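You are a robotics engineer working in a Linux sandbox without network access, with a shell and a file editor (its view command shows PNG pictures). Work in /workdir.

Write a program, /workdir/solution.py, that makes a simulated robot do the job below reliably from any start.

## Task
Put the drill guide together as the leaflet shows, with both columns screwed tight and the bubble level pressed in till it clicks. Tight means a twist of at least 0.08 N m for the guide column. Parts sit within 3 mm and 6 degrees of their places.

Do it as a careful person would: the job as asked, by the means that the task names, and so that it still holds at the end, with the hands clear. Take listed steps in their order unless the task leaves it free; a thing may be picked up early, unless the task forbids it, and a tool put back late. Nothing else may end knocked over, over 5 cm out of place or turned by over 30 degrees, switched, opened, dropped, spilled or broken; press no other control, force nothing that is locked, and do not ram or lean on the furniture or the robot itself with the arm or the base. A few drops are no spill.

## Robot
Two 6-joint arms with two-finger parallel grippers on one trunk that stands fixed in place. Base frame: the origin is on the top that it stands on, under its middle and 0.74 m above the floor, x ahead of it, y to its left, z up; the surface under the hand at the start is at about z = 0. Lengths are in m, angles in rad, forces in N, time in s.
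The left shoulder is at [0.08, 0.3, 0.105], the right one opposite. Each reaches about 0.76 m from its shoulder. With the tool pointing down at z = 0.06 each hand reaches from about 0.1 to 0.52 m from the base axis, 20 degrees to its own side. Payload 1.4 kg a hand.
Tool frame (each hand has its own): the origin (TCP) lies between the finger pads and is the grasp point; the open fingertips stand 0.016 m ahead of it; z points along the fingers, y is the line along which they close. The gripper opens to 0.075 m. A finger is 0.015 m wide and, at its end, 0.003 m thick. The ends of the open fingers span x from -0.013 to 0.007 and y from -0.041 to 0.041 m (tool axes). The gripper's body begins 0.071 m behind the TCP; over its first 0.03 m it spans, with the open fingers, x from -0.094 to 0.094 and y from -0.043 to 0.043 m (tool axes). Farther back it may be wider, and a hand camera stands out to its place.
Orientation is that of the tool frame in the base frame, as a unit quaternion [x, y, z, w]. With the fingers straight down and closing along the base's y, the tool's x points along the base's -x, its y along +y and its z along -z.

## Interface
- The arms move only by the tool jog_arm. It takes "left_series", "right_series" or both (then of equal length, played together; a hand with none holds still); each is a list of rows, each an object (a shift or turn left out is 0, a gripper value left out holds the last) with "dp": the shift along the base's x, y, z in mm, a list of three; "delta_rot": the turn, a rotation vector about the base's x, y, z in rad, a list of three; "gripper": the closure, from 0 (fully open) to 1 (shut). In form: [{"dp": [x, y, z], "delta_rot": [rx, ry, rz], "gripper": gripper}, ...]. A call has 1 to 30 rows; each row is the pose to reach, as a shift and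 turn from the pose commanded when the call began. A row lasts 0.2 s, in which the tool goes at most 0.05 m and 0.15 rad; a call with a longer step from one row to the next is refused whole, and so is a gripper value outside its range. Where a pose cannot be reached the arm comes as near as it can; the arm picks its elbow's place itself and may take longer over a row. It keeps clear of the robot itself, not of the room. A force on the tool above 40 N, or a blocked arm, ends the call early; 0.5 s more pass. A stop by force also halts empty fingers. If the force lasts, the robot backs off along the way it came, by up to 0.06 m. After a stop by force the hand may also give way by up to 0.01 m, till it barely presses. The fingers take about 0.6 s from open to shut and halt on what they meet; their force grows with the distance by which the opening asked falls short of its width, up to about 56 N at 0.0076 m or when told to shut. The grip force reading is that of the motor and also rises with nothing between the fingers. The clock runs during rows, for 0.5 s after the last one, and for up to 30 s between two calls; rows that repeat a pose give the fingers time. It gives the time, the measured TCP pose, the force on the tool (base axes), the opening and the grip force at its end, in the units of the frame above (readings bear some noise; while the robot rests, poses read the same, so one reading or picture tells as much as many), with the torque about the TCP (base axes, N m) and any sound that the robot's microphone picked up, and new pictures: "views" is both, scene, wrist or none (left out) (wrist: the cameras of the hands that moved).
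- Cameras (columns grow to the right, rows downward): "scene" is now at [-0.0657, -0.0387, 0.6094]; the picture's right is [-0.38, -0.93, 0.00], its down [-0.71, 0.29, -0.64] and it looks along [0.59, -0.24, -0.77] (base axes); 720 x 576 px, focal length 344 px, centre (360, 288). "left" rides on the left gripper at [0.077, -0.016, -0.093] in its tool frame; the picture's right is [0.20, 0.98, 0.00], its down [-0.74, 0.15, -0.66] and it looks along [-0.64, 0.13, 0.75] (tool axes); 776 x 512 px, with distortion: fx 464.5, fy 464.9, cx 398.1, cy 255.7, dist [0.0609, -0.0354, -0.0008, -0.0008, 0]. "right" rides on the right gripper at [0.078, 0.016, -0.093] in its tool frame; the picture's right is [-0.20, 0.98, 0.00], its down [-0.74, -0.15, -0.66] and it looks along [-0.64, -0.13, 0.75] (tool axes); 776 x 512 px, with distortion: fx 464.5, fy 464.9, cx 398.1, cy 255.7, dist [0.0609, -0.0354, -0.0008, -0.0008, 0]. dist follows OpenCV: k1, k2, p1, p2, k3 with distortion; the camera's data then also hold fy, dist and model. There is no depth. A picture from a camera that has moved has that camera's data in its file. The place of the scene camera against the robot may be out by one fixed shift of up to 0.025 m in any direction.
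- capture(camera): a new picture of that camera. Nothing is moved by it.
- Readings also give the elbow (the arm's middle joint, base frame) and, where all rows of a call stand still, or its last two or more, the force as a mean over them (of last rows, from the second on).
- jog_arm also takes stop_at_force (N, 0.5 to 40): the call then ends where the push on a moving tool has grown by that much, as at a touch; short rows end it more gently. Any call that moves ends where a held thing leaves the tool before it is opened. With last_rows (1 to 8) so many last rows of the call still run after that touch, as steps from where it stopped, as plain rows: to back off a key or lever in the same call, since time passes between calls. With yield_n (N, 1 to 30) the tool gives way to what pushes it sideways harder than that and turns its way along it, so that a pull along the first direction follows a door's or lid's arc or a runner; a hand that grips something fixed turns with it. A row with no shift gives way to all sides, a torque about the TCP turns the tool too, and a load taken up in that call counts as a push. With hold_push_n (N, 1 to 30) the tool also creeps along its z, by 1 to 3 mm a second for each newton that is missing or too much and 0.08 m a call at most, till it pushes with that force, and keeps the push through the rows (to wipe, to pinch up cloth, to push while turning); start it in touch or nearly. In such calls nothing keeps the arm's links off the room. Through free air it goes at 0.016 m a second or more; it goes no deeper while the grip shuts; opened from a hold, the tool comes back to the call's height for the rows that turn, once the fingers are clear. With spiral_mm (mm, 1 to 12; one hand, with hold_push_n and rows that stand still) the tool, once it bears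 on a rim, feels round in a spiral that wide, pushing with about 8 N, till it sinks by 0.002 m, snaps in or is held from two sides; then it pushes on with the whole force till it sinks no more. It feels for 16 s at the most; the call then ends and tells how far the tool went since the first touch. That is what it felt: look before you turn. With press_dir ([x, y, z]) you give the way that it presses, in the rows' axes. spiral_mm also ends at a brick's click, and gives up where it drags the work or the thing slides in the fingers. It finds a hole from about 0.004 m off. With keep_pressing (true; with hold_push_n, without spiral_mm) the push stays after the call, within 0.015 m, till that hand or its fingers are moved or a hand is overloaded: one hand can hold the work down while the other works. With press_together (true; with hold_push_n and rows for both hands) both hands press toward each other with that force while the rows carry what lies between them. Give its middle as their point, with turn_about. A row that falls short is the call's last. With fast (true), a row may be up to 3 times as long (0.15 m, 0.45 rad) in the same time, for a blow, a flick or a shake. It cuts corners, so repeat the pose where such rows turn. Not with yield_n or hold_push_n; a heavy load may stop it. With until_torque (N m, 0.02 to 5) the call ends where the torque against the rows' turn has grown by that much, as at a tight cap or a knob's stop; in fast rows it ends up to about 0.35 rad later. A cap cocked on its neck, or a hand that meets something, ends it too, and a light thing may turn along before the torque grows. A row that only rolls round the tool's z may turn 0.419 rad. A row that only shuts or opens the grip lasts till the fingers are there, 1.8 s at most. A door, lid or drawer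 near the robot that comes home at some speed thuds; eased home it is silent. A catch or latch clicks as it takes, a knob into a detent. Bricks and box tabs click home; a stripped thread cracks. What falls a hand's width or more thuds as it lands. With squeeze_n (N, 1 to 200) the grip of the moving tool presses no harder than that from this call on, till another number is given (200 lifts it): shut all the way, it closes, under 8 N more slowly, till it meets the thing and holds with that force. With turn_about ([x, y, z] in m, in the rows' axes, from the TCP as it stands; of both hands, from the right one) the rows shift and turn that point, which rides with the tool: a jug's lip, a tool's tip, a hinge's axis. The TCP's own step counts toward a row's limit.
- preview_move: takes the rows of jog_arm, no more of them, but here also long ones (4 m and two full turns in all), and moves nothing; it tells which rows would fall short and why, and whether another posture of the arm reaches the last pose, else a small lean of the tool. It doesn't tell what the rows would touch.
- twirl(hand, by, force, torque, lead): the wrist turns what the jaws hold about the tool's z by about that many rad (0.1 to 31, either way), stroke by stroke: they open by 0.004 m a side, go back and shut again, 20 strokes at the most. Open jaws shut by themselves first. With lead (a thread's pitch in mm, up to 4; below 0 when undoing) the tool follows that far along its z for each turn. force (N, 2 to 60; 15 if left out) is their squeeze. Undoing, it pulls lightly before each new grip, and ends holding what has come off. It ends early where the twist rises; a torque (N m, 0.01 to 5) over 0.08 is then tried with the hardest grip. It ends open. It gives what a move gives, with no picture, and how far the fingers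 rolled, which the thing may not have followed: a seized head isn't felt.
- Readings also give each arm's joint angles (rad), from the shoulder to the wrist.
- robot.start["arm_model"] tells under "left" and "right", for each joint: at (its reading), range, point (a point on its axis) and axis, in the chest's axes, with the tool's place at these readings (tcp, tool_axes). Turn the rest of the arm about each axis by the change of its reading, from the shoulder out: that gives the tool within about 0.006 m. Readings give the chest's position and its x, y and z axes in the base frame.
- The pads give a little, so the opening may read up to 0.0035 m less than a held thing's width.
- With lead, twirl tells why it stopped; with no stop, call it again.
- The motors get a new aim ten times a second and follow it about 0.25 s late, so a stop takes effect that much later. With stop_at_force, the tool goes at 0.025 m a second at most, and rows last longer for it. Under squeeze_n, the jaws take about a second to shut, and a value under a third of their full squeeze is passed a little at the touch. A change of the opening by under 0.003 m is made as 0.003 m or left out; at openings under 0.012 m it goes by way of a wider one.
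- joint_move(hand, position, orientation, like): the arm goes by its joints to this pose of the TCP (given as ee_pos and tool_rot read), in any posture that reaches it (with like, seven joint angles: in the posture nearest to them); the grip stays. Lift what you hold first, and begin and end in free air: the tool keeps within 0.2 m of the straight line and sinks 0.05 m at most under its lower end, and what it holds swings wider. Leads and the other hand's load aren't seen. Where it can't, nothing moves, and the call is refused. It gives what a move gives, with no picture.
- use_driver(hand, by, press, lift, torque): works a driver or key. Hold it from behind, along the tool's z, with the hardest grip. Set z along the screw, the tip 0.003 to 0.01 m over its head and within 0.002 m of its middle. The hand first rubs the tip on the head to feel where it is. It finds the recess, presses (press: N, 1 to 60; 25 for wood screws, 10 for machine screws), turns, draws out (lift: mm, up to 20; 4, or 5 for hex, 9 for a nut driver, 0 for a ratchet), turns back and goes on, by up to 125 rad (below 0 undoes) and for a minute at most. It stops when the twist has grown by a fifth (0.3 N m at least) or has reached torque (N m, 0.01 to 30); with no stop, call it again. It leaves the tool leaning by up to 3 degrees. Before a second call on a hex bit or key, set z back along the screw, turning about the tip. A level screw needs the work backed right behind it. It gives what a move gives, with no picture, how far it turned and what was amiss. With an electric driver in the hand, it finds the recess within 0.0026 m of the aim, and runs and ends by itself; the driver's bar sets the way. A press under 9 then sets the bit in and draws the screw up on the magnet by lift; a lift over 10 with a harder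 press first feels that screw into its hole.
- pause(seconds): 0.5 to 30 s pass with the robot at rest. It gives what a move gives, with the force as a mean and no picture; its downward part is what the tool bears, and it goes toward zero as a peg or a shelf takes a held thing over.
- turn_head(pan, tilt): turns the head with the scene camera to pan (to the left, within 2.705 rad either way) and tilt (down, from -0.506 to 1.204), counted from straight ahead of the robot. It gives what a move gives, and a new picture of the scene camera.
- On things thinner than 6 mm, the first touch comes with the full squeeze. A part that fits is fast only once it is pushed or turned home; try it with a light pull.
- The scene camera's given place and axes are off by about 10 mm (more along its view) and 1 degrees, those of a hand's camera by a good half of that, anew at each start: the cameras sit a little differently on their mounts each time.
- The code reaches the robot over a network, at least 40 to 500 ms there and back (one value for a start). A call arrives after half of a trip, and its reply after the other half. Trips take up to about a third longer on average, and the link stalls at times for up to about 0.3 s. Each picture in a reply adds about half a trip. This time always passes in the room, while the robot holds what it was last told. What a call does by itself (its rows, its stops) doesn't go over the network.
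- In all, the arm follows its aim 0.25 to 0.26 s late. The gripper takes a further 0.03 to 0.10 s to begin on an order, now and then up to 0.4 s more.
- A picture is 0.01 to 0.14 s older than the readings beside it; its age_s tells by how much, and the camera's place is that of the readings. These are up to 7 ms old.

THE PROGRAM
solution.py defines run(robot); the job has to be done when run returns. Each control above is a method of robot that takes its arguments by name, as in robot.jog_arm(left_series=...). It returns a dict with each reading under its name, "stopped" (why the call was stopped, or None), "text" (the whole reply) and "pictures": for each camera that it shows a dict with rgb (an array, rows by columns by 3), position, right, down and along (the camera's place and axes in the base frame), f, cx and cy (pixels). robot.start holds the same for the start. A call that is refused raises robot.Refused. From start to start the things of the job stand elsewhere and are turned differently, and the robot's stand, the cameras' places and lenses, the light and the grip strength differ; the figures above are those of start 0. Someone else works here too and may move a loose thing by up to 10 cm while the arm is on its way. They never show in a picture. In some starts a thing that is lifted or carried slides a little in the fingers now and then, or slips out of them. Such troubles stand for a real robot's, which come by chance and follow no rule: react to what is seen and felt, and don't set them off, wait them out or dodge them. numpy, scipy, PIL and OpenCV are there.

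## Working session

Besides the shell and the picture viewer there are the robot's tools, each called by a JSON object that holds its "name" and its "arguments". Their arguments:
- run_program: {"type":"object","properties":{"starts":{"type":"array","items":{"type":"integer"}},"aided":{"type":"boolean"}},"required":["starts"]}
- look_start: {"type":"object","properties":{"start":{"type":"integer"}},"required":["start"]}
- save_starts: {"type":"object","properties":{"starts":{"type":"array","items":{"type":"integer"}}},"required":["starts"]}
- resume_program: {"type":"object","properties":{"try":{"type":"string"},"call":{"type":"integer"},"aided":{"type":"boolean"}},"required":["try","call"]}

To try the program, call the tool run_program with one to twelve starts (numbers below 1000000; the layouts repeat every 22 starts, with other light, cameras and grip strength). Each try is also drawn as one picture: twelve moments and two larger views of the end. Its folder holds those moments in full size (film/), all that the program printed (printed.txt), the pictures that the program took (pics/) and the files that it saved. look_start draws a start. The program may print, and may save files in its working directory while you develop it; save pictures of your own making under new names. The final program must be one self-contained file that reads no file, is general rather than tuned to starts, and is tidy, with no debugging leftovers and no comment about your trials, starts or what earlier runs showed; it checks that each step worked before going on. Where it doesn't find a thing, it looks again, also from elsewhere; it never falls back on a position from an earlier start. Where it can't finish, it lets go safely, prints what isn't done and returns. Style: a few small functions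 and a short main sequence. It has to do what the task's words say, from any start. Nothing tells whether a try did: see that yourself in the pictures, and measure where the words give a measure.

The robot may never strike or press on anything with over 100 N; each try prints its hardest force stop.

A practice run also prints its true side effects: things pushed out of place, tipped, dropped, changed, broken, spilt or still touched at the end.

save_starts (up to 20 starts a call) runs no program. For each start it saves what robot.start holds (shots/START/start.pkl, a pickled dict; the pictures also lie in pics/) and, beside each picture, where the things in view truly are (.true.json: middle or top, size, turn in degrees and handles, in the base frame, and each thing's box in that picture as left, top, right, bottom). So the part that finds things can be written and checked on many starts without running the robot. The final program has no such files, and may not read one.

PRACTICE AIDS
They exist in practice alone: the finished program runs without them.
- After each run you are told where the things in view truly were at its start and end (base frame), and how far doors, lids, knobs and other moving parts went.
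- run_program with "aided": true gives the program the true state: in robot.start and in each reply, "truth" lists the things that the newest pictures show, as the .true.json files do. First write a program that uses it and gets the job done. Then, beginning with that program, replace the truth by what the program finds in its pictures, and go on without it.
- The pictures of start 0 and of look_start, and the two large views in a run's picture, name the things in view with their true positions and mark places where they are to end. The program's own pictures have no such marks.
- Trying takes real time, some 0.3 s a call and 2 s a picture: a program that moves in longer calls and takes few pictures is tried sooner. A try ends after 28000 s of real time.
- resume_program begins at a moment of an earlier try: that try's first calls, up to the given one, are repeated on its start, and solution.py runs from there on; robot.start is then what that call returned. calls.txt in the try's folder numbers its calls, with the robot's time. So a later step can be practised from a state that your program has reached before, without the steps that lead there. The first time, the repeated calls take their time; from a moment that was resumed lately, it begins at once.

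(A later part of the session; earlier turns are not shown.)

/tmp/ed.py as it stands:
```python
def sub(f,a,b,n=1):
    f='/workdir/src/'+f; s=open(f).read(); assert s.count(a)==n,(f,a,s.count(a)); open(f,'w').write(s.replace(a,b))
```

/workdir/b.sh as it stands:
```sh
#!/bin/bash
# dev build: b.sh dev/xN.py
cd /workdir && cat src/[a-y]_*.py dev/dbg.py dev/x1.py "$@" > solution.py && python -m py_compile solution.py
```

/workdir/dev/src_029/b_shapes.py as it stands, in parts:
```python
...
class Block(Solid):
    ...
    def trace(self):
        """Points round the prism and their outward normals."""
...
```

```bash
cd /workdir; cat > dev/t.sh <<'E'
#!/bin/bash
# compact trace lines a..b: t.sh run a b [width]
sed -n "$2,$3p" runs/$1/trace.txt | sed -E 's/ M\[[^]]*\]//; s/>> stopped in row (.).*(left the tool|force).*/STOP \1 \2/; s/tcp.*fix/fix/; s/(e column|ence pin|n spring|carriage| spindle) \[/[/g; s/ +/ /g' | cut -c1-${4:-150}
E
chmod +x dev/t.sh; dev/t.sh 031_start43 1 200 140 | grep -v '^ pic\|route'
```

```text
#### step fence pin
 > best_grasp none
 [1] preview_move every row is in reach
 > best_pinch at 21.1 az -89 lean 90 tool tilt 10 cpu 6.2
== pick pin
 [2] t137 n2 dp[0 0 0] dr[0. 0. 0.] g0.28 -> [ 374.7 -151.2 117.4] F[-2.1 -1.6 -0.6] w54.0 gf0.1
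 [3] t144 n28 dp[-15.8 3.7 -35.9] dr[ 3.5 28.6 -176.2] -> [ 358.9 -146.8 81.8] F[ 1.6 -0.2 1. ] w54.0 gf0.2
 [5] t147 n3 dp[ -1. 3. -23.1] dr[ 0.4 -0.5 -1.2] stop_at_force=25 -> [ 357.3 -142.7 59.5] F[ 2.6 -0.2 0.5] w54.0 gf0.0
 [7] t150 n3 dp[ -0.2 3.4 -21.8] dr[ 0.1 0.2 -0. ] stop_at_force=25 -> [ 356.9 -139.9 39.2] F[-0.2 -0.2 1.6] w54.0 gf0.1
 [9] t153 n4 dp[0 0 0] dr[0. 0. 0.] g1.00 squeeze_n=30 -> [ 357.2 -139. 38.9] F[-0.3 0.8 -0.3] w41.0 gf30.4
 pin [-66.9 -58. 5.5] r[ 0.1 91.3 -0.2] [ 240. -174. 33.] y-3.0 t0 | [ 359. -145. 18.] y-91.0 t90
 [11] t155 n4 dp[ 0.4 -5.5 29.5] dr[-0. -0.1 -0. ] -> [ 358.2 -144.8 66.8] F[ 0.4 0.3 -1.3] w41.0 gf30.1
== put_down pin
 > rest -0.8 mid[ 355. -200. 18.] t90 dir-6
== carry_over pin [ -71. -119.]
== lift pin
 [12] t158 n4 dp[-0.1 0. 30. ] dr[ 0. 0. -0.] -> [ 358.4 -145.1 97.3] F[ 1. 0.8 -3.5] w41.0 gf30.4
 held [-66.6 -62.7 63.3] t 92 [ 240. -174. 33.] y-3.0 t0 | [ 359. -149. 76.] y-93.0 t90
 yaw 0.45 -95.0
 [14] t160 n4 dp[ -6.3 -55.7 -41. ] dr[-10.1 -0.4 -5.9] -> [ 351.6 -200.2 57.8] F[2.5 0.3 0.8] w41.0 gf30.5
 held [ -71.3 -118.1 26.4] t 90 [ 240. -174. 33.] y-3.0 t0 | [ 351. -207. 38.] y-95.0 t89
 [16] t163 n3 dp[ 0.4 -1.3 -14.6] dr[-0.3 0. -0.3] -> [ 350.6 -201.3 42.3] F[1. 0. 0.2] w41.0 gf30.4
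 held [ -71.3 -119.7 10.9] t 90 [ 240. -174. 33.] y-3.0 t0 | [ 351. -208. 23.] y-94.0 t89
 [18] t165 n3 dp[ 0.6 0.2 -6.7] dr[0.3 0.3 0.1] stop_at_force=12 -> [ 352. -201.6 36.9] F[0.1 0.7 3.2] w41.0 gf30.2
 held [ -70. -119.4 5.8] t 90 [ 240. -174. 33.] y-3.0 t0 | [ 353. -208. 18.] y-94.0 t89
== let_go pin board
 [20] t167 n2 dp[0 0 0] dr[0. 0. 0.] g0.28 -> [ 352.3 -201.6 36. ] F[-0.8 -0.5 0.3] w54.1 gf0.0
 [21] t169 n4 dp[ 1.8 16.8 19.2] dr[0.2 0.2 0. ] -> [ 354.5 -184.9 54.5] F[-0.4 -0.8 -1.5] w54.1 gf0.1
 pin [ -70.3 -121.6 5.8] r[ 4.2 90.8 -4.2] [ 240. -174. 33.] y-3.0 t0 | [ 352. -210. 18.] y-97.0 t90
 [23] t172 n4 dp[ 1.8 16.7 19.1] dr[0.1 0.2 0. ] -> [ 355.4 -168. 73.2] F[-1.2 -0.9 -0.7] w54.1 gf0.1
 pin [ -70.6 -121.6 5.5] r[ 4.6 91.3 -4.5] [ 240. -174. 33.] y-3.0 t0 | [ 352. -210. 18.] y-97.0 t90
 > best_grasp none
 [25] preview_move every row is in reach
 > best_pinch at 31 az -6 lean 90 tool tilt 1 cpu 14.1
== pick pin
 [26] t189 n2 dp[0 0 0] dr[0. 0. 0.] g0.68 -> [ 355.5 -168.2 72.7] F[-0.4 -0.6 0.2] w24.2 gf0.0
 [27] t193 n15 dp[ 4.9 -38.5 1.5] dr[-2.7 -6.3 89.3] -> [ 362.1 -206.7 74.2] F[-3.9 -1. -2.2] w24.2 gf0.1
 [29] t196 n3 dp[ -1.6 0.7 -22.8] dr[-0.6 -1. 1.4] stop_at_force=25 -> [ 359.2 -206. 52.8] F[-1.1 -1.5 1.4] w24.2 gf0.0
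 [31] t199 n3 dp[ 1.9 0.4 -23.1] dr[-0.4 -1.6 0.1] stop_at_force=25 -> [ 360.9 -205.1 29.9] F[ 2.8 -1.3 2. ] w24.2 gf0.1
 [33] t202 n4 dp[0 0 0] dr[0. 0. 0.] g1.00 squeeze_n=30 -> [ 361. -205.6 29.6] F[ 1.7 -0.1 2.4] w11.0 gf26.3
 pin [ -70.2 -122.7 5.5] r[ 3.4 88.9 -3.4] [ 352. -210. 18.] y-95.0 t90
 [35] t205 n4 dp[-1.4 0.2 30. ] dr[ 0. 0. -0.] -> [ 359.3 -205.5 57.8] F[-1.7 -0.9 -1.1] w10.9 gf26.6
== put_down pin
 > rest -2.2 mid[ 361. -191. 18.] t90 dir-66
== carry_over pin [-53. -94.]
== lift pin
 [36] t207 n4 dp[-0.1 -0. 30.1] dr[-0. -0. 0.] -> [ 360.6 -206.1 88.7] F[-0.7 -0.3 -0.4] w10.9 gf26.0
 held [ -69.8 -121.4 64.2] t 89 [ 352. -210. 77.] y-92.0 t90
 yaw 0.97 -155.0
 [38] t211 n10 dp[ 0.1 2.2 -37.5] dr[ 3.8 4.9 -61.1] -> [ 360.2 -204.4 51.4] F[ 2.3 0.7 -1. ] w10.9 gf26.1
 held [-53.2 -94.3 23.5] t 90 [ 357. -200. 36.] y155.0 t92
 [40] t214 n3 dp[ -0.1 0.2 -11.6] dr[ 0.4 -0.2 -0.4] -> [ 360.8 -203.6 40.3] F[2.2 0.7 0.8] w10.9 gf25.9
 held [-52.9 -94. 11.7] t 90 [ 357. -199. 25.] y141.0 t92
 [42] t216 n3 dp[-0.1 0. -7.6] dr[0.3 0.3 0. ] stop_at_force=12 -> [ 361.1 -203.8 32.9] F[-1.1 -0.5 3.7] w10.9 gf25.7
 held [-52.4 -94. 5. ] t 90 [ 358. -199. 19.] y139.0 t92
== let_go pin board
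 [44] t218 n2 dp[0 0 0] dr[0. 0. 0.] g0.68 -> [ 361.7 -202.7 33. ] F[ 1.9 -0.1 3.1] w23.8 gf0.1
 [45] t220 n4 dp[-6.7 15.9 19.2] dr[0.1 0.2 0. ] -> [ 354.4 -186.4 50.6] F[ 0.4 -0.1 -0.8] w23.9 gf0.0
 pin [-50.4 -92.7 4.4] r[ 49.8 77.8 -51.3] [ 360. -198. 18.] y-158.0 t90
 [47] t223 n4 dp[-6.2 15.8 19.3] dr[0.1 0.2 0. ] -> [ 347.2 -170.4 70.5] F[ 0.2 -0.2 -0.4] w23.9 gf0.1
 pin [-50.2 -92.8 4. ] r[ 49.9 77.7 -51.4] [ 240. -174. 33.] y-3.0 t0 | [ 360. -198. 18.] y-158.0 t90
 > best_grasp none
 [49] preview_move every row is in reach
 > best_pinch at 37 az -66 lean 55 tool tilt 33 cpu 48.5
== pick pin
 [50] t255 n2 dp[0 0 0] dr[0. 0. 0.] g0.68 -> [ 347.4 -169.8 71. ] F[-0.1 -0.8 -1.1] w23.9 gf0.0
 [51] t257 n6 dp[ 21. -51.5 5.2] dr[29.2 10.2 1.5] -> [ 367.6 -223.6 77. ] F[-2.7 1. 0.1] w23.9 gf0.1
 [53] t260 n3 dp[ -0.9 3.2 -23.8] dr[0.1 0.5 0.4] stop_at_force=25 -> [ 367.3 -219.9 54.3] F[ 0.2 -0.2 1.3] w23.9 gf0.0
 [55] t263 n3 dp[ -1. 0.6 -22.9] dr[-0.1 0.2 -0.3] stop_at_force=25 -> [ 366.4 -219.1 33. ] F[-0.2 -1.2 4.1] w23.9 gf0.0
 [57] t266 n4 dp[0 0 0] dr[0. 0. 0.] g1.00 squeeze_n=30 -> [ 366.2 -217.1 33.1] F[-3.3 0. 3.6] w11.0 gf25.7
 pin [-50.2 -90.4 4.6] r[ 50.2 78.3 -51.1] [ 240. -174. 33.] y-3.0 t0 | [ 361. -197. 18.] y-159.0 t90
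 [59] t269 n4 dp[ 0.3 -0.3 30.1] dr[-0. -0. 0.] -> [ 367.4 -219.3 59. ] F[ 2.5 -1.2 -0.9] w11.0 gf26.0
== put_down pin
 > rest 1.0 mid[ 365. -201. 33.] t0 dir-28
== carry_over pin [ -40. -122.]
== lift pin
 [60] t271 n4 dp[ 0.1 -0.1 30.1] dr[-0. -0. 0.] -> [ 367.7 -220.6 89.5] F[-3.9 1. -1. ] w11.0 gf26.0
 held [-50.2 -93.3 60.3] t 88 [ 240. -174. 33.] y-3.0 t0 | [ 361. -200. 73.] y-153.0 t89
 yaw 1.0 75.0
 [62] t278 n24 dp[-10.5 -0.9 -6.1] dr[ -3.6 -113.3 102.5] -> [ 356.8 -220.9 82.2] F[-1.2 0. -1.8] w11.0 gf26.2
 held [ -42.5 -122.2 16.7] t 1 [ 359. -211. 50.] y57.0 t2
 [64] t282 n3 dp[ 2. -0. -10.7] dr[ 0.1 -0.7 0.4] -> [ 359.4 -220.3 71.1] F[-2.6 1.6 -0.4] w11.0 gf26.2
 held [ -39.8 -121.7 5.6] t 0 [ 362. -210. 39.] y57.0 t1
 [66] t285 n3 dp[-0.1 -0.5 -7.2] dr[0.1 0.1 0.1] stop_at_force=12 -> [ 357.6 -221.1 65.4] F[ 2.8 -0.3 1.1] w11.0 gf25.9
 held [ -41. -120.9 0.1] t 0 [ 360. -209. 33.] y57.0 t1
== let_go pin board
 [68] t287 n2 dp[0 0 0] dr[0. 0. 0.] g0.68 -> [ 358. -220.6 65.5] F[-0.1 0. 0.7] w24.0 gf0.0
 [69] t289 n4 dp[ -6.4 -25.1 3. ] dr[-0.3 -0.3 -0.4] -> [ 352.3 -246.4 68. ] F[ 1.4 -0.4 0.3] w24.0 gf0.1
 pin [ -39.7 -120.3 -0.2] r[-0.6 0.7 75.2] [ 240. -174. 33.] y-3.0 t0 | [ 360. -210. 33.] y57.0 t0
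 [71] t292 n4 dp[ -6.6 -25.4 2.7] dr[-0.3 -0.2 -0.5] -> [ 345.9 -271.8 70. ] F[ 3.4 -2.1 -0.3] w24.0 gf0.1
 pin [ -38.5 -118.9 -1. ] r[-0.3 0.8 75.5] [ 240. -174. 33.] y-3.0 t0 | [ 360. -210. 33.] y57.0 t0
 [73] preview_move every row is in reach
 > best_grasp at 33 az 74 lean 15 tool tilt 14 cpu 1.7
== pick pin
 [74] t296 n2 dp[0 0 0] dr[0. 0. 0.] g0.68 -> [ 345.4 -271.7 69.5] F[ 1.5 -0.7 0.8] w24.0 gf0.1
 [75] t298 n7 dp[18. 69.3 29. ] dr[-35.9 14.3 -1.2] -> [ 363. -201.2 100.4] F[-3.3 -1.1 -2. ] w24.0 gf0.1
 [77] t302 n4 dp[ -1.6 -2.8 -25.6] dr[ 0.2 0. -0.1] stop_at_force=25 -> [ 360.7 -204.6 76. ] F[-0.6 0.2 1. ] w24.0 gf0.0
 [79] t304 n3 dp[ 1.6 0.6 -23.7] dr[-0.2 0.3 0.1] stop_at_force=25 -> [ 362. -204.6 53.1] F[0.7 0.3 0.6] w24.0 gf0.1
 [81] t308 n4 dp[0 0 0] dr[0. 0. 0.] g1.00 squeeze_n=30 -> [ 362.3 -205.4 52.9] F[-0.4 0.6 1.9] w10.9 gf26.2
 pin [ -40.7 -120.8 -1.8] r[-1. 2.2 74.9] [ 361. -210. 33.] y58.0 t1
 [83] t310 n4 dp[ 0.4 0.7 30. ] dr[ 0. 0. -0.] -> [ 362.6 -204. 80.6] F[ 0.3 -0.3 -1.8] w10.9 gf26.4
== carry_over pin [24 36]
== lift pin
 [84] t313 n4 dp[ 0. 0.1 30. ] dr[ 0. 0. -0.] -> [ 362.9 -204.6 111.8] F[-0.4 -0.1 -1.1] w10.6 gf27.2
 REFIT pads [ 0.3 -0.1 0.2 0.1 0.5 -0. ] [40. 0.62] [68. 0.91]
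 held [ -39.5 -122.5 38.4] t 3 SLID [ 240. -174. 33.] y-3.0 t0 | [ 362. -211. 72.] y63.0 t1
 [86] t316 n2 dp[ 0. -0. 10.] dr[-0. 0. 0.] -> [ 362.9 -204.1 120.5] F[ 0.2 -1.1 -1.6] w10.6 gf28.0
 held [ -39.3 -122.6 47.1] t 3 [ 240. -174. 33.] y-3.0 t0 | [ 362. -211. 81.] y63.0 t1
 yaw 0.98 68.0
 [88] t320 n6 dp[52.1 82.5 32.3] dr[ 6.5 -2.2 -2.8] -> [ 416.2 -122.1 152.1] F[-3.1 -2.1 -1.7] w10.6 gf27.8
 [89] t322 n5 dp[ 13.8 71.4 -30.5] dr[-2.5 3.1 -3.9] -> [429.2 -47.9 122.7] F[-5.2 -4.4 -3.2] w10.6 gf27.6
 held [23.3 37.6 48.6] t 0 [431. -54. 82.] y56.0 t4
== insert pin [24 36]
 [91] t324 n3 dp[ 0.8 -1.7 -15.5] dr[-0. 0.1 0.1] -> [429.2 -50.2 106. ] F[3.3 2. 0.5] w10.6 gf27.5
 held [22.1 35.9 31.1] t 1 [430. -56. 64.] y56.0 t3
 [93] t327 n2 dp[ 1.1 -0.4 1.5] dr[ 0.3 -0.3 0.1] -> [430.9 -51. 107.5] F[2.1 2. 0.8] w10.6 gf27.2
 held [24.3 35.6 32.9] t 0 [432. -57. 66.] y56.0 t3
 [95] t329 n4 dp[-0.2 0.4 -8. ] dr[-0.1 0.1 -0.1] stop_at_force=12 -> [431.2 -51.7 100.9] F[1.2 1.8 0.5] w10.7 gf27.9
 held [24.3 35.4 26.4] t 0 [432. -57. 59.] y56.0 t5
 [97] t332 n3 dp[-0.3 0.8 -6.5] dr[-0.2 0. -0.1] stop_at_force=12 -> [430.9 -50.6 94.9] F[2.1 1.2 1.2] w10.7 gf28.2
 held [24.6 35.9 20.4] t 0 [432. -56. 54.] y56.0 t5
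 [99] t334 n3 dp[-0.7 0.6 -6. ] dr[-0.4 0. -0.1] stop_at_force=12 -> [431.4 -48.2 89.8] F[2.5 1.4 4.5] w10.7 gf28.3
 held [25.9 37.9 15.8] t 1 [433. -55. 49.] y55.0 t2
== leave_seated pin [24 36]
== let_go pin base
 [101] t336 n2 dp[0 0 0] dr[0. 0. 0.] g0.68 -> [431.3 -48.6 88.8] F[-1.7 -2. -1.1] w23.8 gf0.0
 [102] t338 n4 dp[ -8.7 -19.1 13.6] dr[-0. -0.1 -0. ] -> [421.4 -68.6 102.4] F[4.4 1.9 1.8] w23.8 gf0.1
 pin [24. 36. 16.2] r[-0. 0.1 67.8] [433. -55. 49.] y55.0 t0
 [104] t341 n4 dp[ -8.7 -19. 13.8] dr[-0. -0.1 -0. ] -> [414.5 -88.9 114.1] F[2.2 1.1 0.9] w23.8 gf0.0
 pin [24. 36. 16.2] r[-0.1 0.1 67.8] [433. -55. 49.] y55.0 t0
== retire
 [106] t343 n2 dp[0 0 0] dr[0. 0. 0.] g0.33 -> [414.1 -89. 114.6] F[2.7 1.1 0.6] w49.7 gf0.2
 [107] t346 n9 dp[ -86.1 -175.2 43.9] dr[ 6.6 -5.6 -16.7] -> [ 325.7 -261.6 159.3] F[2.3 0. 0.5] w49.7 gf0.1
```

```bash
cd /workdir; ./b.sh dev/x2.py
```

```text
(no output)
```

{"name": "run_program", "arguments": {"starts": [52,53,54,55,56,57,58,59,60,61,67,71], "aided": true}}

```text
start 52: the program ran to its end; ended at 1322 s after 752 calls; force stops 0; side effects: none; picture: runs/032_start52/film.png
truly, at the start (base frame, m): drill guide base middle [0.404, -0.096, 0.033], turned -4.0 degrees; guide bushing middle [0.183, -0.172, 0.026], turned -4.0 degrees; fence pin middle [0.235, -0.176, 0.033], turned -4.0 degrees; fence pin middle [0.281, -0.179, 0.033], turned -4.0 degrees; return spring middle [0.215, -0.11, 0.047], turned -4.0 degrees; return spring middle [0.28, -0.115, 0.047], turned -4.0 degrees; guide carriage middle [0.581, -0.151, 0.024], turned -4.0 degrees; drill spindle middle [0.607, -0.072, 0.079], turned -4.0 degrees; bubble level middle [0.537, -0.204, 0.02], turned -4.0 degrees;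 guide column middle [0.183, -0.045, 0.087], turned -4.0 degrees; guide column middle [0.257, -0.05, 0.087], turned -4.0 degrees; drill guide leaflet middle [0.508, 0.154, 0.133], turned 10.0 degrees; drill guide parts board middle [0.402, -0.126, 0.013], turned -4.0 degrees; bit stand middle [0.607, -0.073, 0.043], turned -4.0 degrees
truly, at the end (base frame, m): drill guide base middle [0.405, -0.096, 0.033], turned -4.0 degrees; guide bushing middle [0.405, -0.096, 0.041], turned -81.0 degrees; fence pin middle [0.384, -0.059, 0.049], turned -14.0 degrees; fence pin middle [0.432, -0.062, 0.049], turned -12.0 degrees; return spring middle [0.358, -0.092, 0.077], turned -28.0 degrees; return spring middle [0.453, -0.099, 0.077], turned -14.0 degrees; guide carriage middle [0.405, -0.096, 0.124], turned -4.0 degrees; drill spindle middle [0.405, -0.096, 0.109], turned 56.0 degrees; bubble level middle [0.403, -0.13, 0.044], turned -13.0 degrees; guide column middle [0.357, -0.093, 0.117], turned -13.0 degrees; guide column middle [0.453, -0.1, 0.117], turned -14.0 degrees; drill guide leaflet middle [0.508, 0.154, 0.133], turned 10.0 degrees; drill guide parts board middle [0.403, -0.126, 0.013], turned -4.0 degrees; bit stand middle [0.607, -0.073, 0.043], turned -4.0 degrees
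real 2870 cpu 191 pics 258

start 53: the program ran to its end; ended at 1294 s after 674 calls; force stops 0; side effects: none; picture: runs/032_start53/film.png
truly, at the start (base frame, m): drill guide base middle [0.405, -0.109, 0.033], turned -1.0 degrees; guide bushing middle [0.188, -0.196, 0.026], turned -1.0 degrees; fence pin middle [0.24, -0.197, 0.033], turned -1.0 degrees; fence pin middle [0.286, -0.198, 0.033], turned -1.0 degrees; return spring middle [0.216, -0.133, 0.047], turned -1.0 degrees; return spring middle [0.281, -0.134, 0.047], turned -1.0 degrees; guide carriage middle [0.584, -0.155, 0.024], turned -1.0 degrees; drill spindle middle [0.605, -0.074, 0.079], turned -1.0 degrees; bubble level middle [0.543, -0.21, 0.02], turned -1.0 degrees; guide column middle [0.181, -0.069, 0.087], turned -1.0 degrees; guide column middle [0.256, -0.071, 0.087], turned -1.0 degrees; drill guide leaflet middle [0.491, 0.137, 0.133], turned 4.0 degrees; drill guide parts board middle [0.404, -0.139, 0.013], turned -1.0 degrees; bit stand middle [0.606, -0.075, 0.043], turned -1.0 degrees
truly, at the end (base frame, m): drill guide base middle [0.405, -0.109, 0.033], turned -1.0 degrees; guide bushing middle [0.405, -0.109, 0.041], turned -70.0 degrees; fence pin middle [0.382, -0.073, 0.049], turned -11.0 degrees; fence pin middle [0.43, -0.074, 0.049], turned 0.0 degrees; return spring middle [0.357, -0.108, 0.077], turned -17.0 degrees; return spring middle [0.452, -0.11, 0.077], turned -10.0 degrees; guide carriage middle [0.405, -0.11, 0.124], turned -1.0 degrees; drill spindle middle [0.405, -0.11, 0.109], turned 50.0 degrees; bubble level middle [0.404, -0.143, 0.044], turned -2.0 degrees; guide column middle [0.357, -0.108, 0.117], turned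 -6.0 degrees; guide column middle [0.453, -0.11, 0.117], turned -19.0 degrees; drill guide leaflet middle [0.491, 0.137, 0.133], turned 4.0 degrees; drill guide parts board middle [0.404, -0.139, 0.013], turned -1.0 degrees; bit stand middle [0.606, -0.075, 0.043], turned -1.0 degrees
real 2658 cpu 174 pics 224

start 54: the program ran to its end; ended at 1213 s after 724 calls; force stops 0; side effects: none; picture: runs/032_start54/film.png
truly, at the start (base frame, m): drill guide base middle [0.416, -0.114, 0.033], turned -3.0 degrees; guide bushing middle [0.197, -0.195, 0.026], turned -3.0 degrees; fence pin middle [0.249, -0.198, 0.033], turned -3.0 degrees; fence pin middle [0.295, -0.2, 0.033], turned -3.0 degrees; return spring middle [0.227, -0.133, 0.047], turned -3.0 degrees; return spring middle [0.292, -0.136, 0.047], turned -3.0 degrees; guide carriage middle [0.594, -0.164, 0.024], turned -3.0 degrees; drill spindle middle [0.617, -0.085, 0.079], turned -3.0 degrees; bubble level middle [0.551, -0.218, 0.02], turned -3.0 degrees; guide column middle [0.193, -0.068, 0.087], turned -3.0 degrees; guide column middle [0.268, -0.072, 0.087], turned -3.0 degrees; drill guide parts board middle [0.415, -0.144, 0.013], turned -3.0 degrees; drill guide leaflet middle [0.484, 0.119, 0.133], turned 1.0 degrees; bit stand middle [0.618, -0.085, 0.043], turned -3.0 degrees
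truly, at the end (base frame, m): drill guide base middle [0.417, -0.114, 0.033], turned -3.0 degrees; guide bushing middle [0.417, -0.114, 0.041], turned -13.0 degrees; fence pin middle [0.394, -0.077, 0.049], turned -13.0 degrees; fence pin middle [0.442, -0.079, 0.049], turned -13.0 degrees; return spring middle [0.369, -0.111, 0.077], turned -2.0 degrees; return spring middle [0.465, -0.117, 0.077], turned -13.0 degrees; guide carriage middle [0.417, -0.114, 0.124], turned -3.0 degrees; drill spindle middle [0.416, -0.115, 0.109], turned 57.0 degrees; bubble level middle [0.415, -0.148, 0.044], turned 7.0 degrees; guide column middle [0.369, -0.112, 0.117], turned -9.0 degrees; guide column middle [0.465, -0.116, 0.117], turned -11.0 degrees; drill guide parts board middle [0.415, -0.144, 0.013], turned -3.0 degrees; drill guide leaflet middle [0.484, 0.119, 0.133], turned 1.0 degrees; bit stand middle [0.618, -0.086, 0.043], turned -3.0 degrees
real 2631 cpu 161 pics 249

start 55: the program ran to its end; ended at 1163 s after 665 calls; force stops 0; side effects: none; picture: runs/032_start55/film.png
truly, at the start (base frame, m): drill guide base middle [0.401, -0.097, 0.033], turned 3.0 degrees; guide bushing middle [0.191, -0.2, 0.026], turned 3.0 degrees; fence pin middle [0.243, -0.197, 0.033], turned 3.0 degrees; fence pin middle [0.289, -0.195, 0.033], turned 3.0 degrees; return spring middle [0.215, -0.135, 0.047], turned 3.0 degrees; return spring middle [0.28, -0.131, 0.047], turned 3.0 degrees; guide carriage middle [0.583, -0.13, 0.024], turned 3.0 degrees; drill spindle middle [0.599, -0.048, 0.079], turned 3.0 degrees; bubble level middle [0.546, -0.188, 0.02], turned 3.0 degrees; guide column middle [0.175, -0.074, 0.087], turned 3.0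 degrees; guide column middle [0.25, -0.07, 0.087], turned 3.0 degrees; drill guide leaflet middle [0.417, 0.161, 0.133], turned -5.0 degrees; drill guide parts board middle [0.403, -0.127, 0.013], turned 3.0 degrees; bit stand middle [0.599, -0.049, 0.043], turned 3.0 degrees
truly, at the end (base frame, m): drill guide base middle [0.402, -0.097, 0.033], turned 3.0 degrees; guide bushing middle [0.402, -0.097, 0.041], turned 3.0 degrees; fence pin middle [0.376, -0.063, 0.049], turned 3.0 degrees; fence pin middle [0.424, -0.06, 0.049], turned 3.0 degrees; return spring middle [0.354, -0.099, 0.077], turned 4.0 degrees; return spring middle [0.451, -0.095, 0.077], turned -29.0 degrees; guide carriage middle [0.402, -0.097, 0.124], turned 3.0 degrees; drill spindle middle [0.402, -0.097, 0.109], turned 54.0 degrees; bubble level middle [0.404, -0.131, 0.044], turned 3.0 degrees; guide column middle [0.354, -0.1, 0.117], turned 4.0 degrees; guide column middle [0.45, -0.095, 0.117], turned -5.0 degrees; drill guide leaflet middle [0.417, 0.161, 0.133], turned -5.0 degrees; drill guide parts board middle [0.403, -0.127, 0.013], turned 3.0 degrees; bit stand middle [0.599, -0.049, 0.043], turned 3.0 degrees
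real 2589 cpu 134 pics 223

start 56: the program ran to its end; ended at 1163 s after 699 calls; force stops 0; side effects: none; picture: runs/032_start56/film.png
truly, at the start (base frame, m): drill guide base middle [0.405, -0.116, 0.033], turned -1.0 degrees; guide bushing middle [0.188, -0.203, 0.026], turned -1.0 degrees; fence pin middle [0.24, -0.204, 0.033], turned -1.0 degrees; fence pin middle [0.286, -0.205, 0.033], turned -1.0 degrees; return spring middle [0.216, -0.139, 0.047], turned -1.0 degrees; return spring middle [0.281, -0.141, 0.047], turned -1.0 degrees; guide carriage middle [0.584, -0.163, 0.024], turned -1.0 degrees; drill spindle middle [0.606, -0.083, 0.079], turned -1.0 degrees; bubble level middle [0.543, -0.218, 0.02], turned -1.0 degrees; guide column middle [0.181, -0.075, 0.087], turned -1.0 degrees; guide column middle [0.256, -0.077, 0.087], turned -1.0 degrees; drill guide parts board middle [0.404, -0.146, 0.013], turned -1.0 degrees; drill guide leaflet middle [0.503, 0.13, 0.133], turned 5.0 degrees; bit stand middle [0.606, -0.083, 0.043], turned -1.0 degrees
truly, at the end (base frame, m): drill guide base middle [0.405, -0.116, 0.033], turned -1.0 degrees; guide bushing middle [0.405, -0.116, 0.041], turned -12.0 degrees; fence pin middle [0.382, -0.079, 0.049], turned -1.0 degrees; fence pin middle [0.43, -0.081, 0.049], turned -2.0 degrees; return spring middle [0.357, -0.114, 0.077], turned -14.0 degrees; return spring middle [0.454, -0.118, 0.077], turned -32.0 degrees; guide carriage middle [0.405, -0.117, 0.124], turned -2.0 degrees; drill spindle middle [0.405, -0.117, 0.109], turned 49.0 degrees; bubble level middle [0.404, -0.15, 0.044], turned 29.0 degrees; guide column middle [0.357, -0.115, 0.117], turned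 -1.0 degrees; guide column middle [0.453, -0.118, 0.117], turned -11.0 degrees; drill guide parts board middle [0.404, -0.146, 0.013], turned -1.0 degrees; drill guide leaflet middle [0.503, 0.13, 0.133], turned 5.0 degrees; bit stand middle [0.606, -0.083, 0.043], turned -1.0 degrees
real 2621 cpu 244 pics 237

start 57: the program ran to its end; ended at 961 s after 688 calls; force stops 0; side effects: none; picture: runs/032_start57/film.png
truly, at the start (base frame, m): drill guide base middle [0.411, -0.103, 0.033], turned -1.0 degrees; guide bushing middle [0.195, -0.193, 0.026], turned -1.0 degrees; fence pin middle [0.247, -0.193, 0.033], turned -1.0 degrees; fence pin middle [0.293, -0.194, 0.033], turned -1.0 degrees; return spring middle [0.223, -0.129, 0.047], turned -1.0 degrees; return spring middle [0.288, -0.13, 0.047], turned -1.0 degrees; guide carriage middle [0.591, -0.147, 0.024], turned -1.0 degrees; drill spindle middle [0.611, -0.066, 0.079], turned -1.0 degrees; bubble level middle [0.55, -0.202, 0.02], turned -1.0 degrees; guide column middle [0.186, -0.066, 0.087], turned -1.0 degrees; guide column middle [0.261, -0.066, 0.087], turned -1.0 degrees; drill guide leaflet middle [0.472, 0.121, 0.133], turned -2.0 degrees; drill guide parts board middle [0.411, -0.133, 0.013], turned -1.0 degrees; bit stand middle [0.612, -0.067, 0.043], turned -1.0 degrees
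truly, at the end (base frame, m): drill guide base middle [0.411, -0.103, 0.033], turned 0.0 degrees; guide bushing middle [0.412, -0.103, 0.041], turned -71.0 degrees; fence pin middle [0.388, -0.067, 0.049], turned -10.0 degrees; fence pin middle [0.436, -0.067, 0.049], turned -10.0 degrees; return spring middle [0.363, -0.103, 0.077], turned -3.0 degrees; return spring middle [0.459, -0.103, 0.077], turned -32.0 degrees; guide carriage middle [0.412, -0.104, 0.124], turned 0.0 degrees; drill spindle middle [0.412, -0.104, 0.109], turned 61.0 degrees; bubble level middle [0.411, -0.137, 0.044], turned -10.0 degrees; guide column middle [0.363, -0.103, 0.117], turned -22.0 degrees; guide column middle [0.459, -0.104, 0.117], turned -5.0 degrees; drill guide leaflet middle [0.472, 0.121, 0.133], turned -2.0 degrees; drill guide parts board middle [0.411, -0.133, 0.013], turned -1.0 degrees; bit stand middle [0.612, -0.067, 0.043], turned -1.0 degrees
real 2264 cpu 142 pics 234

start 58: the program ran to its end; ended at 1100 s after 636 calls; force stops 0; side effects: none; picture: runs/032_start58/film.png
truly, at the start (base frame, m): drill guide base middle [0.404, -0.11, 0.033], turned 3.0 degrees; guide bushing middle [0.195, -0.215, 0.026], turned 3.0 degrees; fence pin middle [0.247, -0.212, 0.033], turned 3.0 degrees; fence pin middle [0.292, -0.209, 0.033], turned 3.0 degrees; return spring middle [0.218, -0.149, 0.047], turned 3.0 degrees; return spring middle [0.283, -0.145, 0.047], turned 3.0 degrees; guide carriage middle [0.586, -0.142, 0.024], turned 3.0 degrees; drill spindle middle [0.602, -0.06, 0.079], turned 3.0 degrees; bubble level middle [0.549, -0.2, 0.02], turned 3.0 degrees; guide column middle [0.177, -0.088, 0.087], turned 3.0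 degrees; guide column middle [0.252, -0.084, 0.087], turned 3.0 degrees; drill guide leaflet middle [0.428, 0.162, 0.133], turned 16.0 degrees; drill guide parts board middle [0.406, -0.14, 0.013], turned 3.0 degrees; bit stand middle [0.602, -0.061, 0.043], turned 3.0 degrees
truly, at the end (base frame, m): drill guide base middle [0.405, -0.11, 0.033], turned 3.0 degrees; guide bushing middle [0.405, -0.11, 0.041], turned 5.0 degrees; fence pin middle [0.379, -0.076, 0.049], turned 3.0 degrees; fence pin middle [0.427, -0.073, 0.049], turned 0.0 degrees; return spring middle [0.357, -0.113, 0.077], turned 3.0 degrees; return spring middle [0.453, -0.108, 0.077], turned -16.0 degrees; guide carriage middle [0.405, -0.11, 0.124], turned 3.0 degrees; drill spindle middle [0.405, -0.111, 0.109], turned 54.0 degrees; bubble level middle [0.407, -0.144, 0.044], turned 3.0 degrees; guide column middle [0.357, -0.113, 0.117], turned 4.0 degrees; guide column middle [0.453, -0.108, 0.117], turned -3.0 degrees; drill guide leaflet middle [0.428, 0.162, 0.133], turned 16.0 degrees; drill guide parts board middle [0.406, -0.14, 0.013], turned 3.0 degrees; bit stand middle [0.602, -0.061, 0.043], turned 3.0 degrees
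real 2465 cpu 132 pics 208

start 59: the program ran to its end; ended at 993 s after 664 calls; force stops 0; side effects: none; picture: runs/032_start59/film.png
truly, at the start (base frame, m): drill guide base middle [0.403, -0.115, 0.033], turned 0.0 degrees; guide bushing middle [0.187, -0.206, 0.026], turned 0.0 degrees; fence pin middle [0.239, -0.206, 0.033], turned 0.0 degrees; fence pin middle [0.285, -0.206, 0.033], turned 0.0 degrees; return spring middle [0.215, -0.142, 0.047], turned 0.0 degrees; return spring middle [0.28, -0.142, 0.047], turned 0.0 degrees; guide carriage middle [0.582, -0.158, 0.024], turned 0.0 degrees; drill spindle middle [0.603, -0.077, 0.079], turned 0.0 degrees; bubble level middle [0.542, -0.213, 0.02], turned 0.0 degrees; guide column middle [0.178, -0.079, 0.087], turned 0.0 degrees; guide column middle [0.253, -0.079, 0.087], turned 0.0 degrees; drill guide leaflet middle [0.423, 0.176, 0.133], turned -3.0 degrees; drill guide parts board middle [0.403, -0.145, 0.013], turned 0.0 degrees; bit stand middle [0.603, -0.078, 0.043], turned 0.0 degrees
truly, at the end (base frame, m): drill guide base middle [0.403, -0.115, 0.033], turned 0.0 degrees; guide bushing middle [0.403, -0.115, 0.041], turned -11.0 degrees; fence pin middle [0.379, -0.079, 0.049], turned -1.0 degrees; fence pin middle [0.427, -0.079, 0.049], turned -1.0 degrees; return spring middle [0.355, -0.115, 0.077], turned -11.0 degrees; return spring middle [0.451, -0.115, 0.077], turned -10.0 degrees; guide carriage middle [0.403, -0.115, 0.124], turned 0.0 degrees; drill spindle middle [0.403, -0.115, 0.109], turned 50.0 degrees; bubble level middle [0.403, -0.149, 0.044], turned -1.0 degrees; guide column middle [0.355, -0.115, 0.117], turned -1.0 degrees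; guide column middle [0.451, -0.115, 0.117], turned -10.0 degrees; drill guide leaflet middle [0.423, 0.176, 0.133], turned -3.0 degrees; drill guide parts board middle [0.403, -0.145, 0.013], turned 0.0 degrees; bit stand middle [0.603, -0.078, 0.043], turned 0.0 degrees
real 2326 cpu 175 pics 219

start 60: the program ran to its end; ended at 1011 s after 668 calls; force stops 0; side effects: none; picture: runs/032_start60/film.png
truly, at the start (base frame, m): drill guide base middle [0.403, -0.115, 0.033], turned -1.0 degrees; return spring middle [0.28, -0.142, 0.047], turned -1.0 degrees; guide carriage middle [0.583, -0.159, 0.024], turned -1.0 degrees; bubble level middle [0.542, -0.215, 0.02], turned -1.0 degrees; drill guide leaflet middle [0.434, 0.166, 0.133], turned 4.0 degrees; drill guide parts board middle [0.403, -0.145, 0.013], turned -1.0 degrees; bit stand middle [0.604, -0.08, 0.043], turned -1.0 degrees; pack bottom shell middle [0.466, 0.121, -0.183], turned 0.0 degrees; battery parts board middle [0.466, 0.091, -0.188], turned 0.0 degrees; contact carrier middle [0.631, 0.186, -0.176], turned 0.0 degrees
truly, at the end (base frame, m): drill guide base middle [0.403, -0.116, 0.033], turned -1.0 degrees; guide bushing middle [0.403, -0.116, 0.041], turned -71.0 degrees; fence pin middle [0.38, -0.079, 0.049], turned -10.0 degrees; fence pin middle [0.428, -0.08, 0.049], turned -10.0 degrees; return spring middle [0.355, -0.114, 0.077], turned -20.0 degrees; return spring middle [0.451, -0.117, 0.077], turned -11.0 degrees; guide carriage middle [0.403, -0.116, 0.124], turned -1.0 degrees; drill spindle middle [0.403, -0.116, 0.109], turned 48.0 degrees; bubble level middle [0.403, -0.15, 0.044], turned -10.0 degrees; guide column middle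 [0.355, -0.115, 0.117], turned -5.0 degrees; guide column middle [0.451, -0.116, 0.117], turned -6.0 degrees; drill guide leaflet middle [0.434, 0.166, 0.133], turned 4.0 degrees; drill guide parts board middle [0.403, -0.146, 0.013], turned -1.0 degrees; bit stand middle [0.604, -0.08, 0.043], turned -1.0 degrees; pack bottom shell middle [0.466, 0.121, -0.183], turned 0.0 degrees; battery parts board middle [0.466, 0.091, -0.188], turned 0.0 degrees
real 2283 cpu 136 pics 226

start 61: the program ran to its end; ended at 990 s after 693 calls; force stops 0; side effects: none; picture: runs/032_start61/film.png
truly, at the start (base frame, m): drill guide base middle [0.4, -0.105, 0.033], turned 0.0 degrees; guide bushing middle [0.185, -0.197, 0.026], turned 0.0 degrees; fence pin middle [0.237, -0.197, 0.033], turned 0.0 degrees; fence pin middle [0.283, -0.197, 0.033], turned 0.0 degrees; return spring middle [0.212, -0.133, 0.047], turned 0.0 degrees; return spring middle [0.277, -0.133, 0.047], turned 0.0 degrees; guide carriage middle [0.58, -0.147, 0.024], turned 0.0 degrees; drill spindle middle [0.6, -0.066, 0.079], turned 0.0 degrees; bubble level middle [0.54, -0.203, 0.02], turned 0.0 degrees; guide column middle [0.175, -0.07, 0.087], turned 0.0 degrees; guide column middle [0.25, -0.07, 0.087], turned 0.0 degrees; drill guide leaflet middle [0.479, 0.143, 0.133], turned -7.0 degrees; drill guide parts board middle [0.4, -0.135, 0.013], turned 0.0 degrees; bit stand middle [0.6, -0.067, 0.043], turned 0.0 degrees
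truly, at the end (base frame, m): drill guide base middle [0.4, -0.105, 0.033], turned 0.0 degrees; guide bushing middle [0.401, -0.104, 0.041], turned -7.0 degrees; fence pin middle [0.377, -0.069, 0.049], turned 1.0 degrees; fence pin middle [0.425, -0.069, 0.049], turned -5.0 degrees; return spring middle [0.352, -0.105, 0.077], turned -12.0 degrees; return spring middle [0.449, -0.105, 0.077], turned -19.0 degrees; guide carriage middle [0.401, -0.105, 0.124], turned 0.0 degrees; drill spindle middle [0.401, -0.104, 0.109], turned 60.0 degrees; bubble level middle [0.4, -0.139, 0.044], turned 0.0 degrees; guide column middle [0.352, -0.105, 0.117], turned 2.0 degrees; guide column middle [0.448, -0.105, 0.117], turned 2.0 degrees; drill guide leaflet middle [0.479, 0.143, 0.133], turned -7.0 degrees; drill guide parts board middle [0.4, -0.135, 0.013], turned 0.0 degrees; bit stand middle [0.6, -0.067, 0.043], turned 0.0 degrees
real 2415 cpu 135 pics 237

start 67: the program ran to its end; ended at 1049 s after 661 calls; force stops 0; side effects: none; picture: runs/032_start67/film.png
truly, at the start (base frame, m): drill guide base middle [0.405, -0.108, 0.033], turned -2.0 degrees; return spring middle [0.281, -0.131, 0.047], turned -2.0 degrees; guide carriage middle [0.583, -0.157, 0.024], turned -2.0 degrees; guide column middle [0.181, -0.065, 0.087], turned -2.0 degrees; drill guide leaflet middle [0.484, 0.152, 0.133], turned -1.0 degrees; drill guide parts board middle [0.404, -0.138, 0.013], turned -2.0 degrees; bit stand middle [0.606, -0.077, 0.043], turned -2.0 degrees; pack bottom shell middle [0.466, 0.121, -0.183], turned 0.0 degrees; battery parts board middle [0.466, 0.091, -0.188], turned 0.0 degrees
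truly, at the end (base frame, m): drill guide base middle [0.405, -0.108, 0.033], turned -2.0 degrees; guide bushing middle [0.405, -0.109, 0.041], turned -73.0 degrees; return spring middle [0.358, -0.106, 0.077], turned -17.0 degrees; return spring middle [0.453, -0.11, 0.077], turned -15.0 degrees; guide carriage middle [0.405, -0.109, 0.124], turned -2.0 degrees; drill spindle middle [0.405, -0.109, 0.109], turned 58.0 degrees; bubble level middle [0.404, -0.142, 0.044], turned -12.0 degrees; guide column middle [0.357, -0.106, 0.117], turned -9.0 degrees; guide column middle [0.453, -0.11, 0.117], turned -18.0 degrees; drill guide leaflet middle [0.484, 0.152, 0.133], turned -1.0 degrees; drill guide parts board middle [0.404, -0.138, 0.013], turned -2.0 degrees; bit stand middle [0.606, -0.078, 0.043], turned -2.0 degrees; pack bottom shell middle [0.466, 0.121, -0.183], turned 0.0 degrees; battery parts board middle [0.466, 0.091, -0.188], turned 0.0 degrees
real 2476 cpu 136 pics 219

start 71: the program ran to its end; ended at 949 s after 668 calls; force stops 0; side effects: none; picture: runs/032_start71/film.png
truly, at the start (base frame, m): drill guide base middle [0.404, -0.102, 0.033], turned 3.0 degrees; return spring middle [0.283, -0.136, 0.047], turned 3.0 degrees; guide carriage middle [0.586, -0.134, 0.024], turned 3.0 degrees; drill guide leaflet middle [0.459, 0.148, 0.133], turned 5.0 degrees; drill guide parts board middle [0.406, -0.132, 0.013], turned 3.0 degrees; bit stand middle [0.602, -0.054, 0.043], turned 3.0 degrees; pack bottom shell middle [0.466, 0.121, -0.183], turned 0.0 degrees; battery parts board middle [0.466, 0.091, -0.188], turned 0.0 degrees
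truly, at the end (base frame, m): drill guide base middle [0.405, -0.102, 0.033], turned 3.0 degrees; guide bushing middle [0.405, -0.102, 0.041], turned -7.0 degrees; return spring middle [0.357, -0.104, 0.077], turned -7.0 degrees; return spring middle [0.452, -0.1, 0.077], turned -7.0 degrees; guide carriage middle [0.405, -0.102, 0.124], turned 3.0 degrees; drill spindle middle [0.405, -0.103, 0.109], turned 52.0 degrees; bubble level middle [0.407, -0.136, 0.044], turned -6.0 degrees; guide column middle [0.357, -0.104, 0.117], turned -4.0 degrees; guide column middle [0.453, -0.099, 0.117], turned -5.0 degrees; drill guide leaflet middle [0.459, 0.148, 0.133], turned 5.0 degrees; drill guide parts board middle [0.406, -0.132, 0.013], turned 3.0 degrees; bit stand middle [0.602, -0.054, 0.043], turned 3.0 degrees; pack bottom shell middle [0.466, 0.121, -0.183], turned 0.0 degrees; battery parts board middle [0.466, 0.091, -0.188], turned 0.0 degrees
real 2252 cpu 134 pics 224
```

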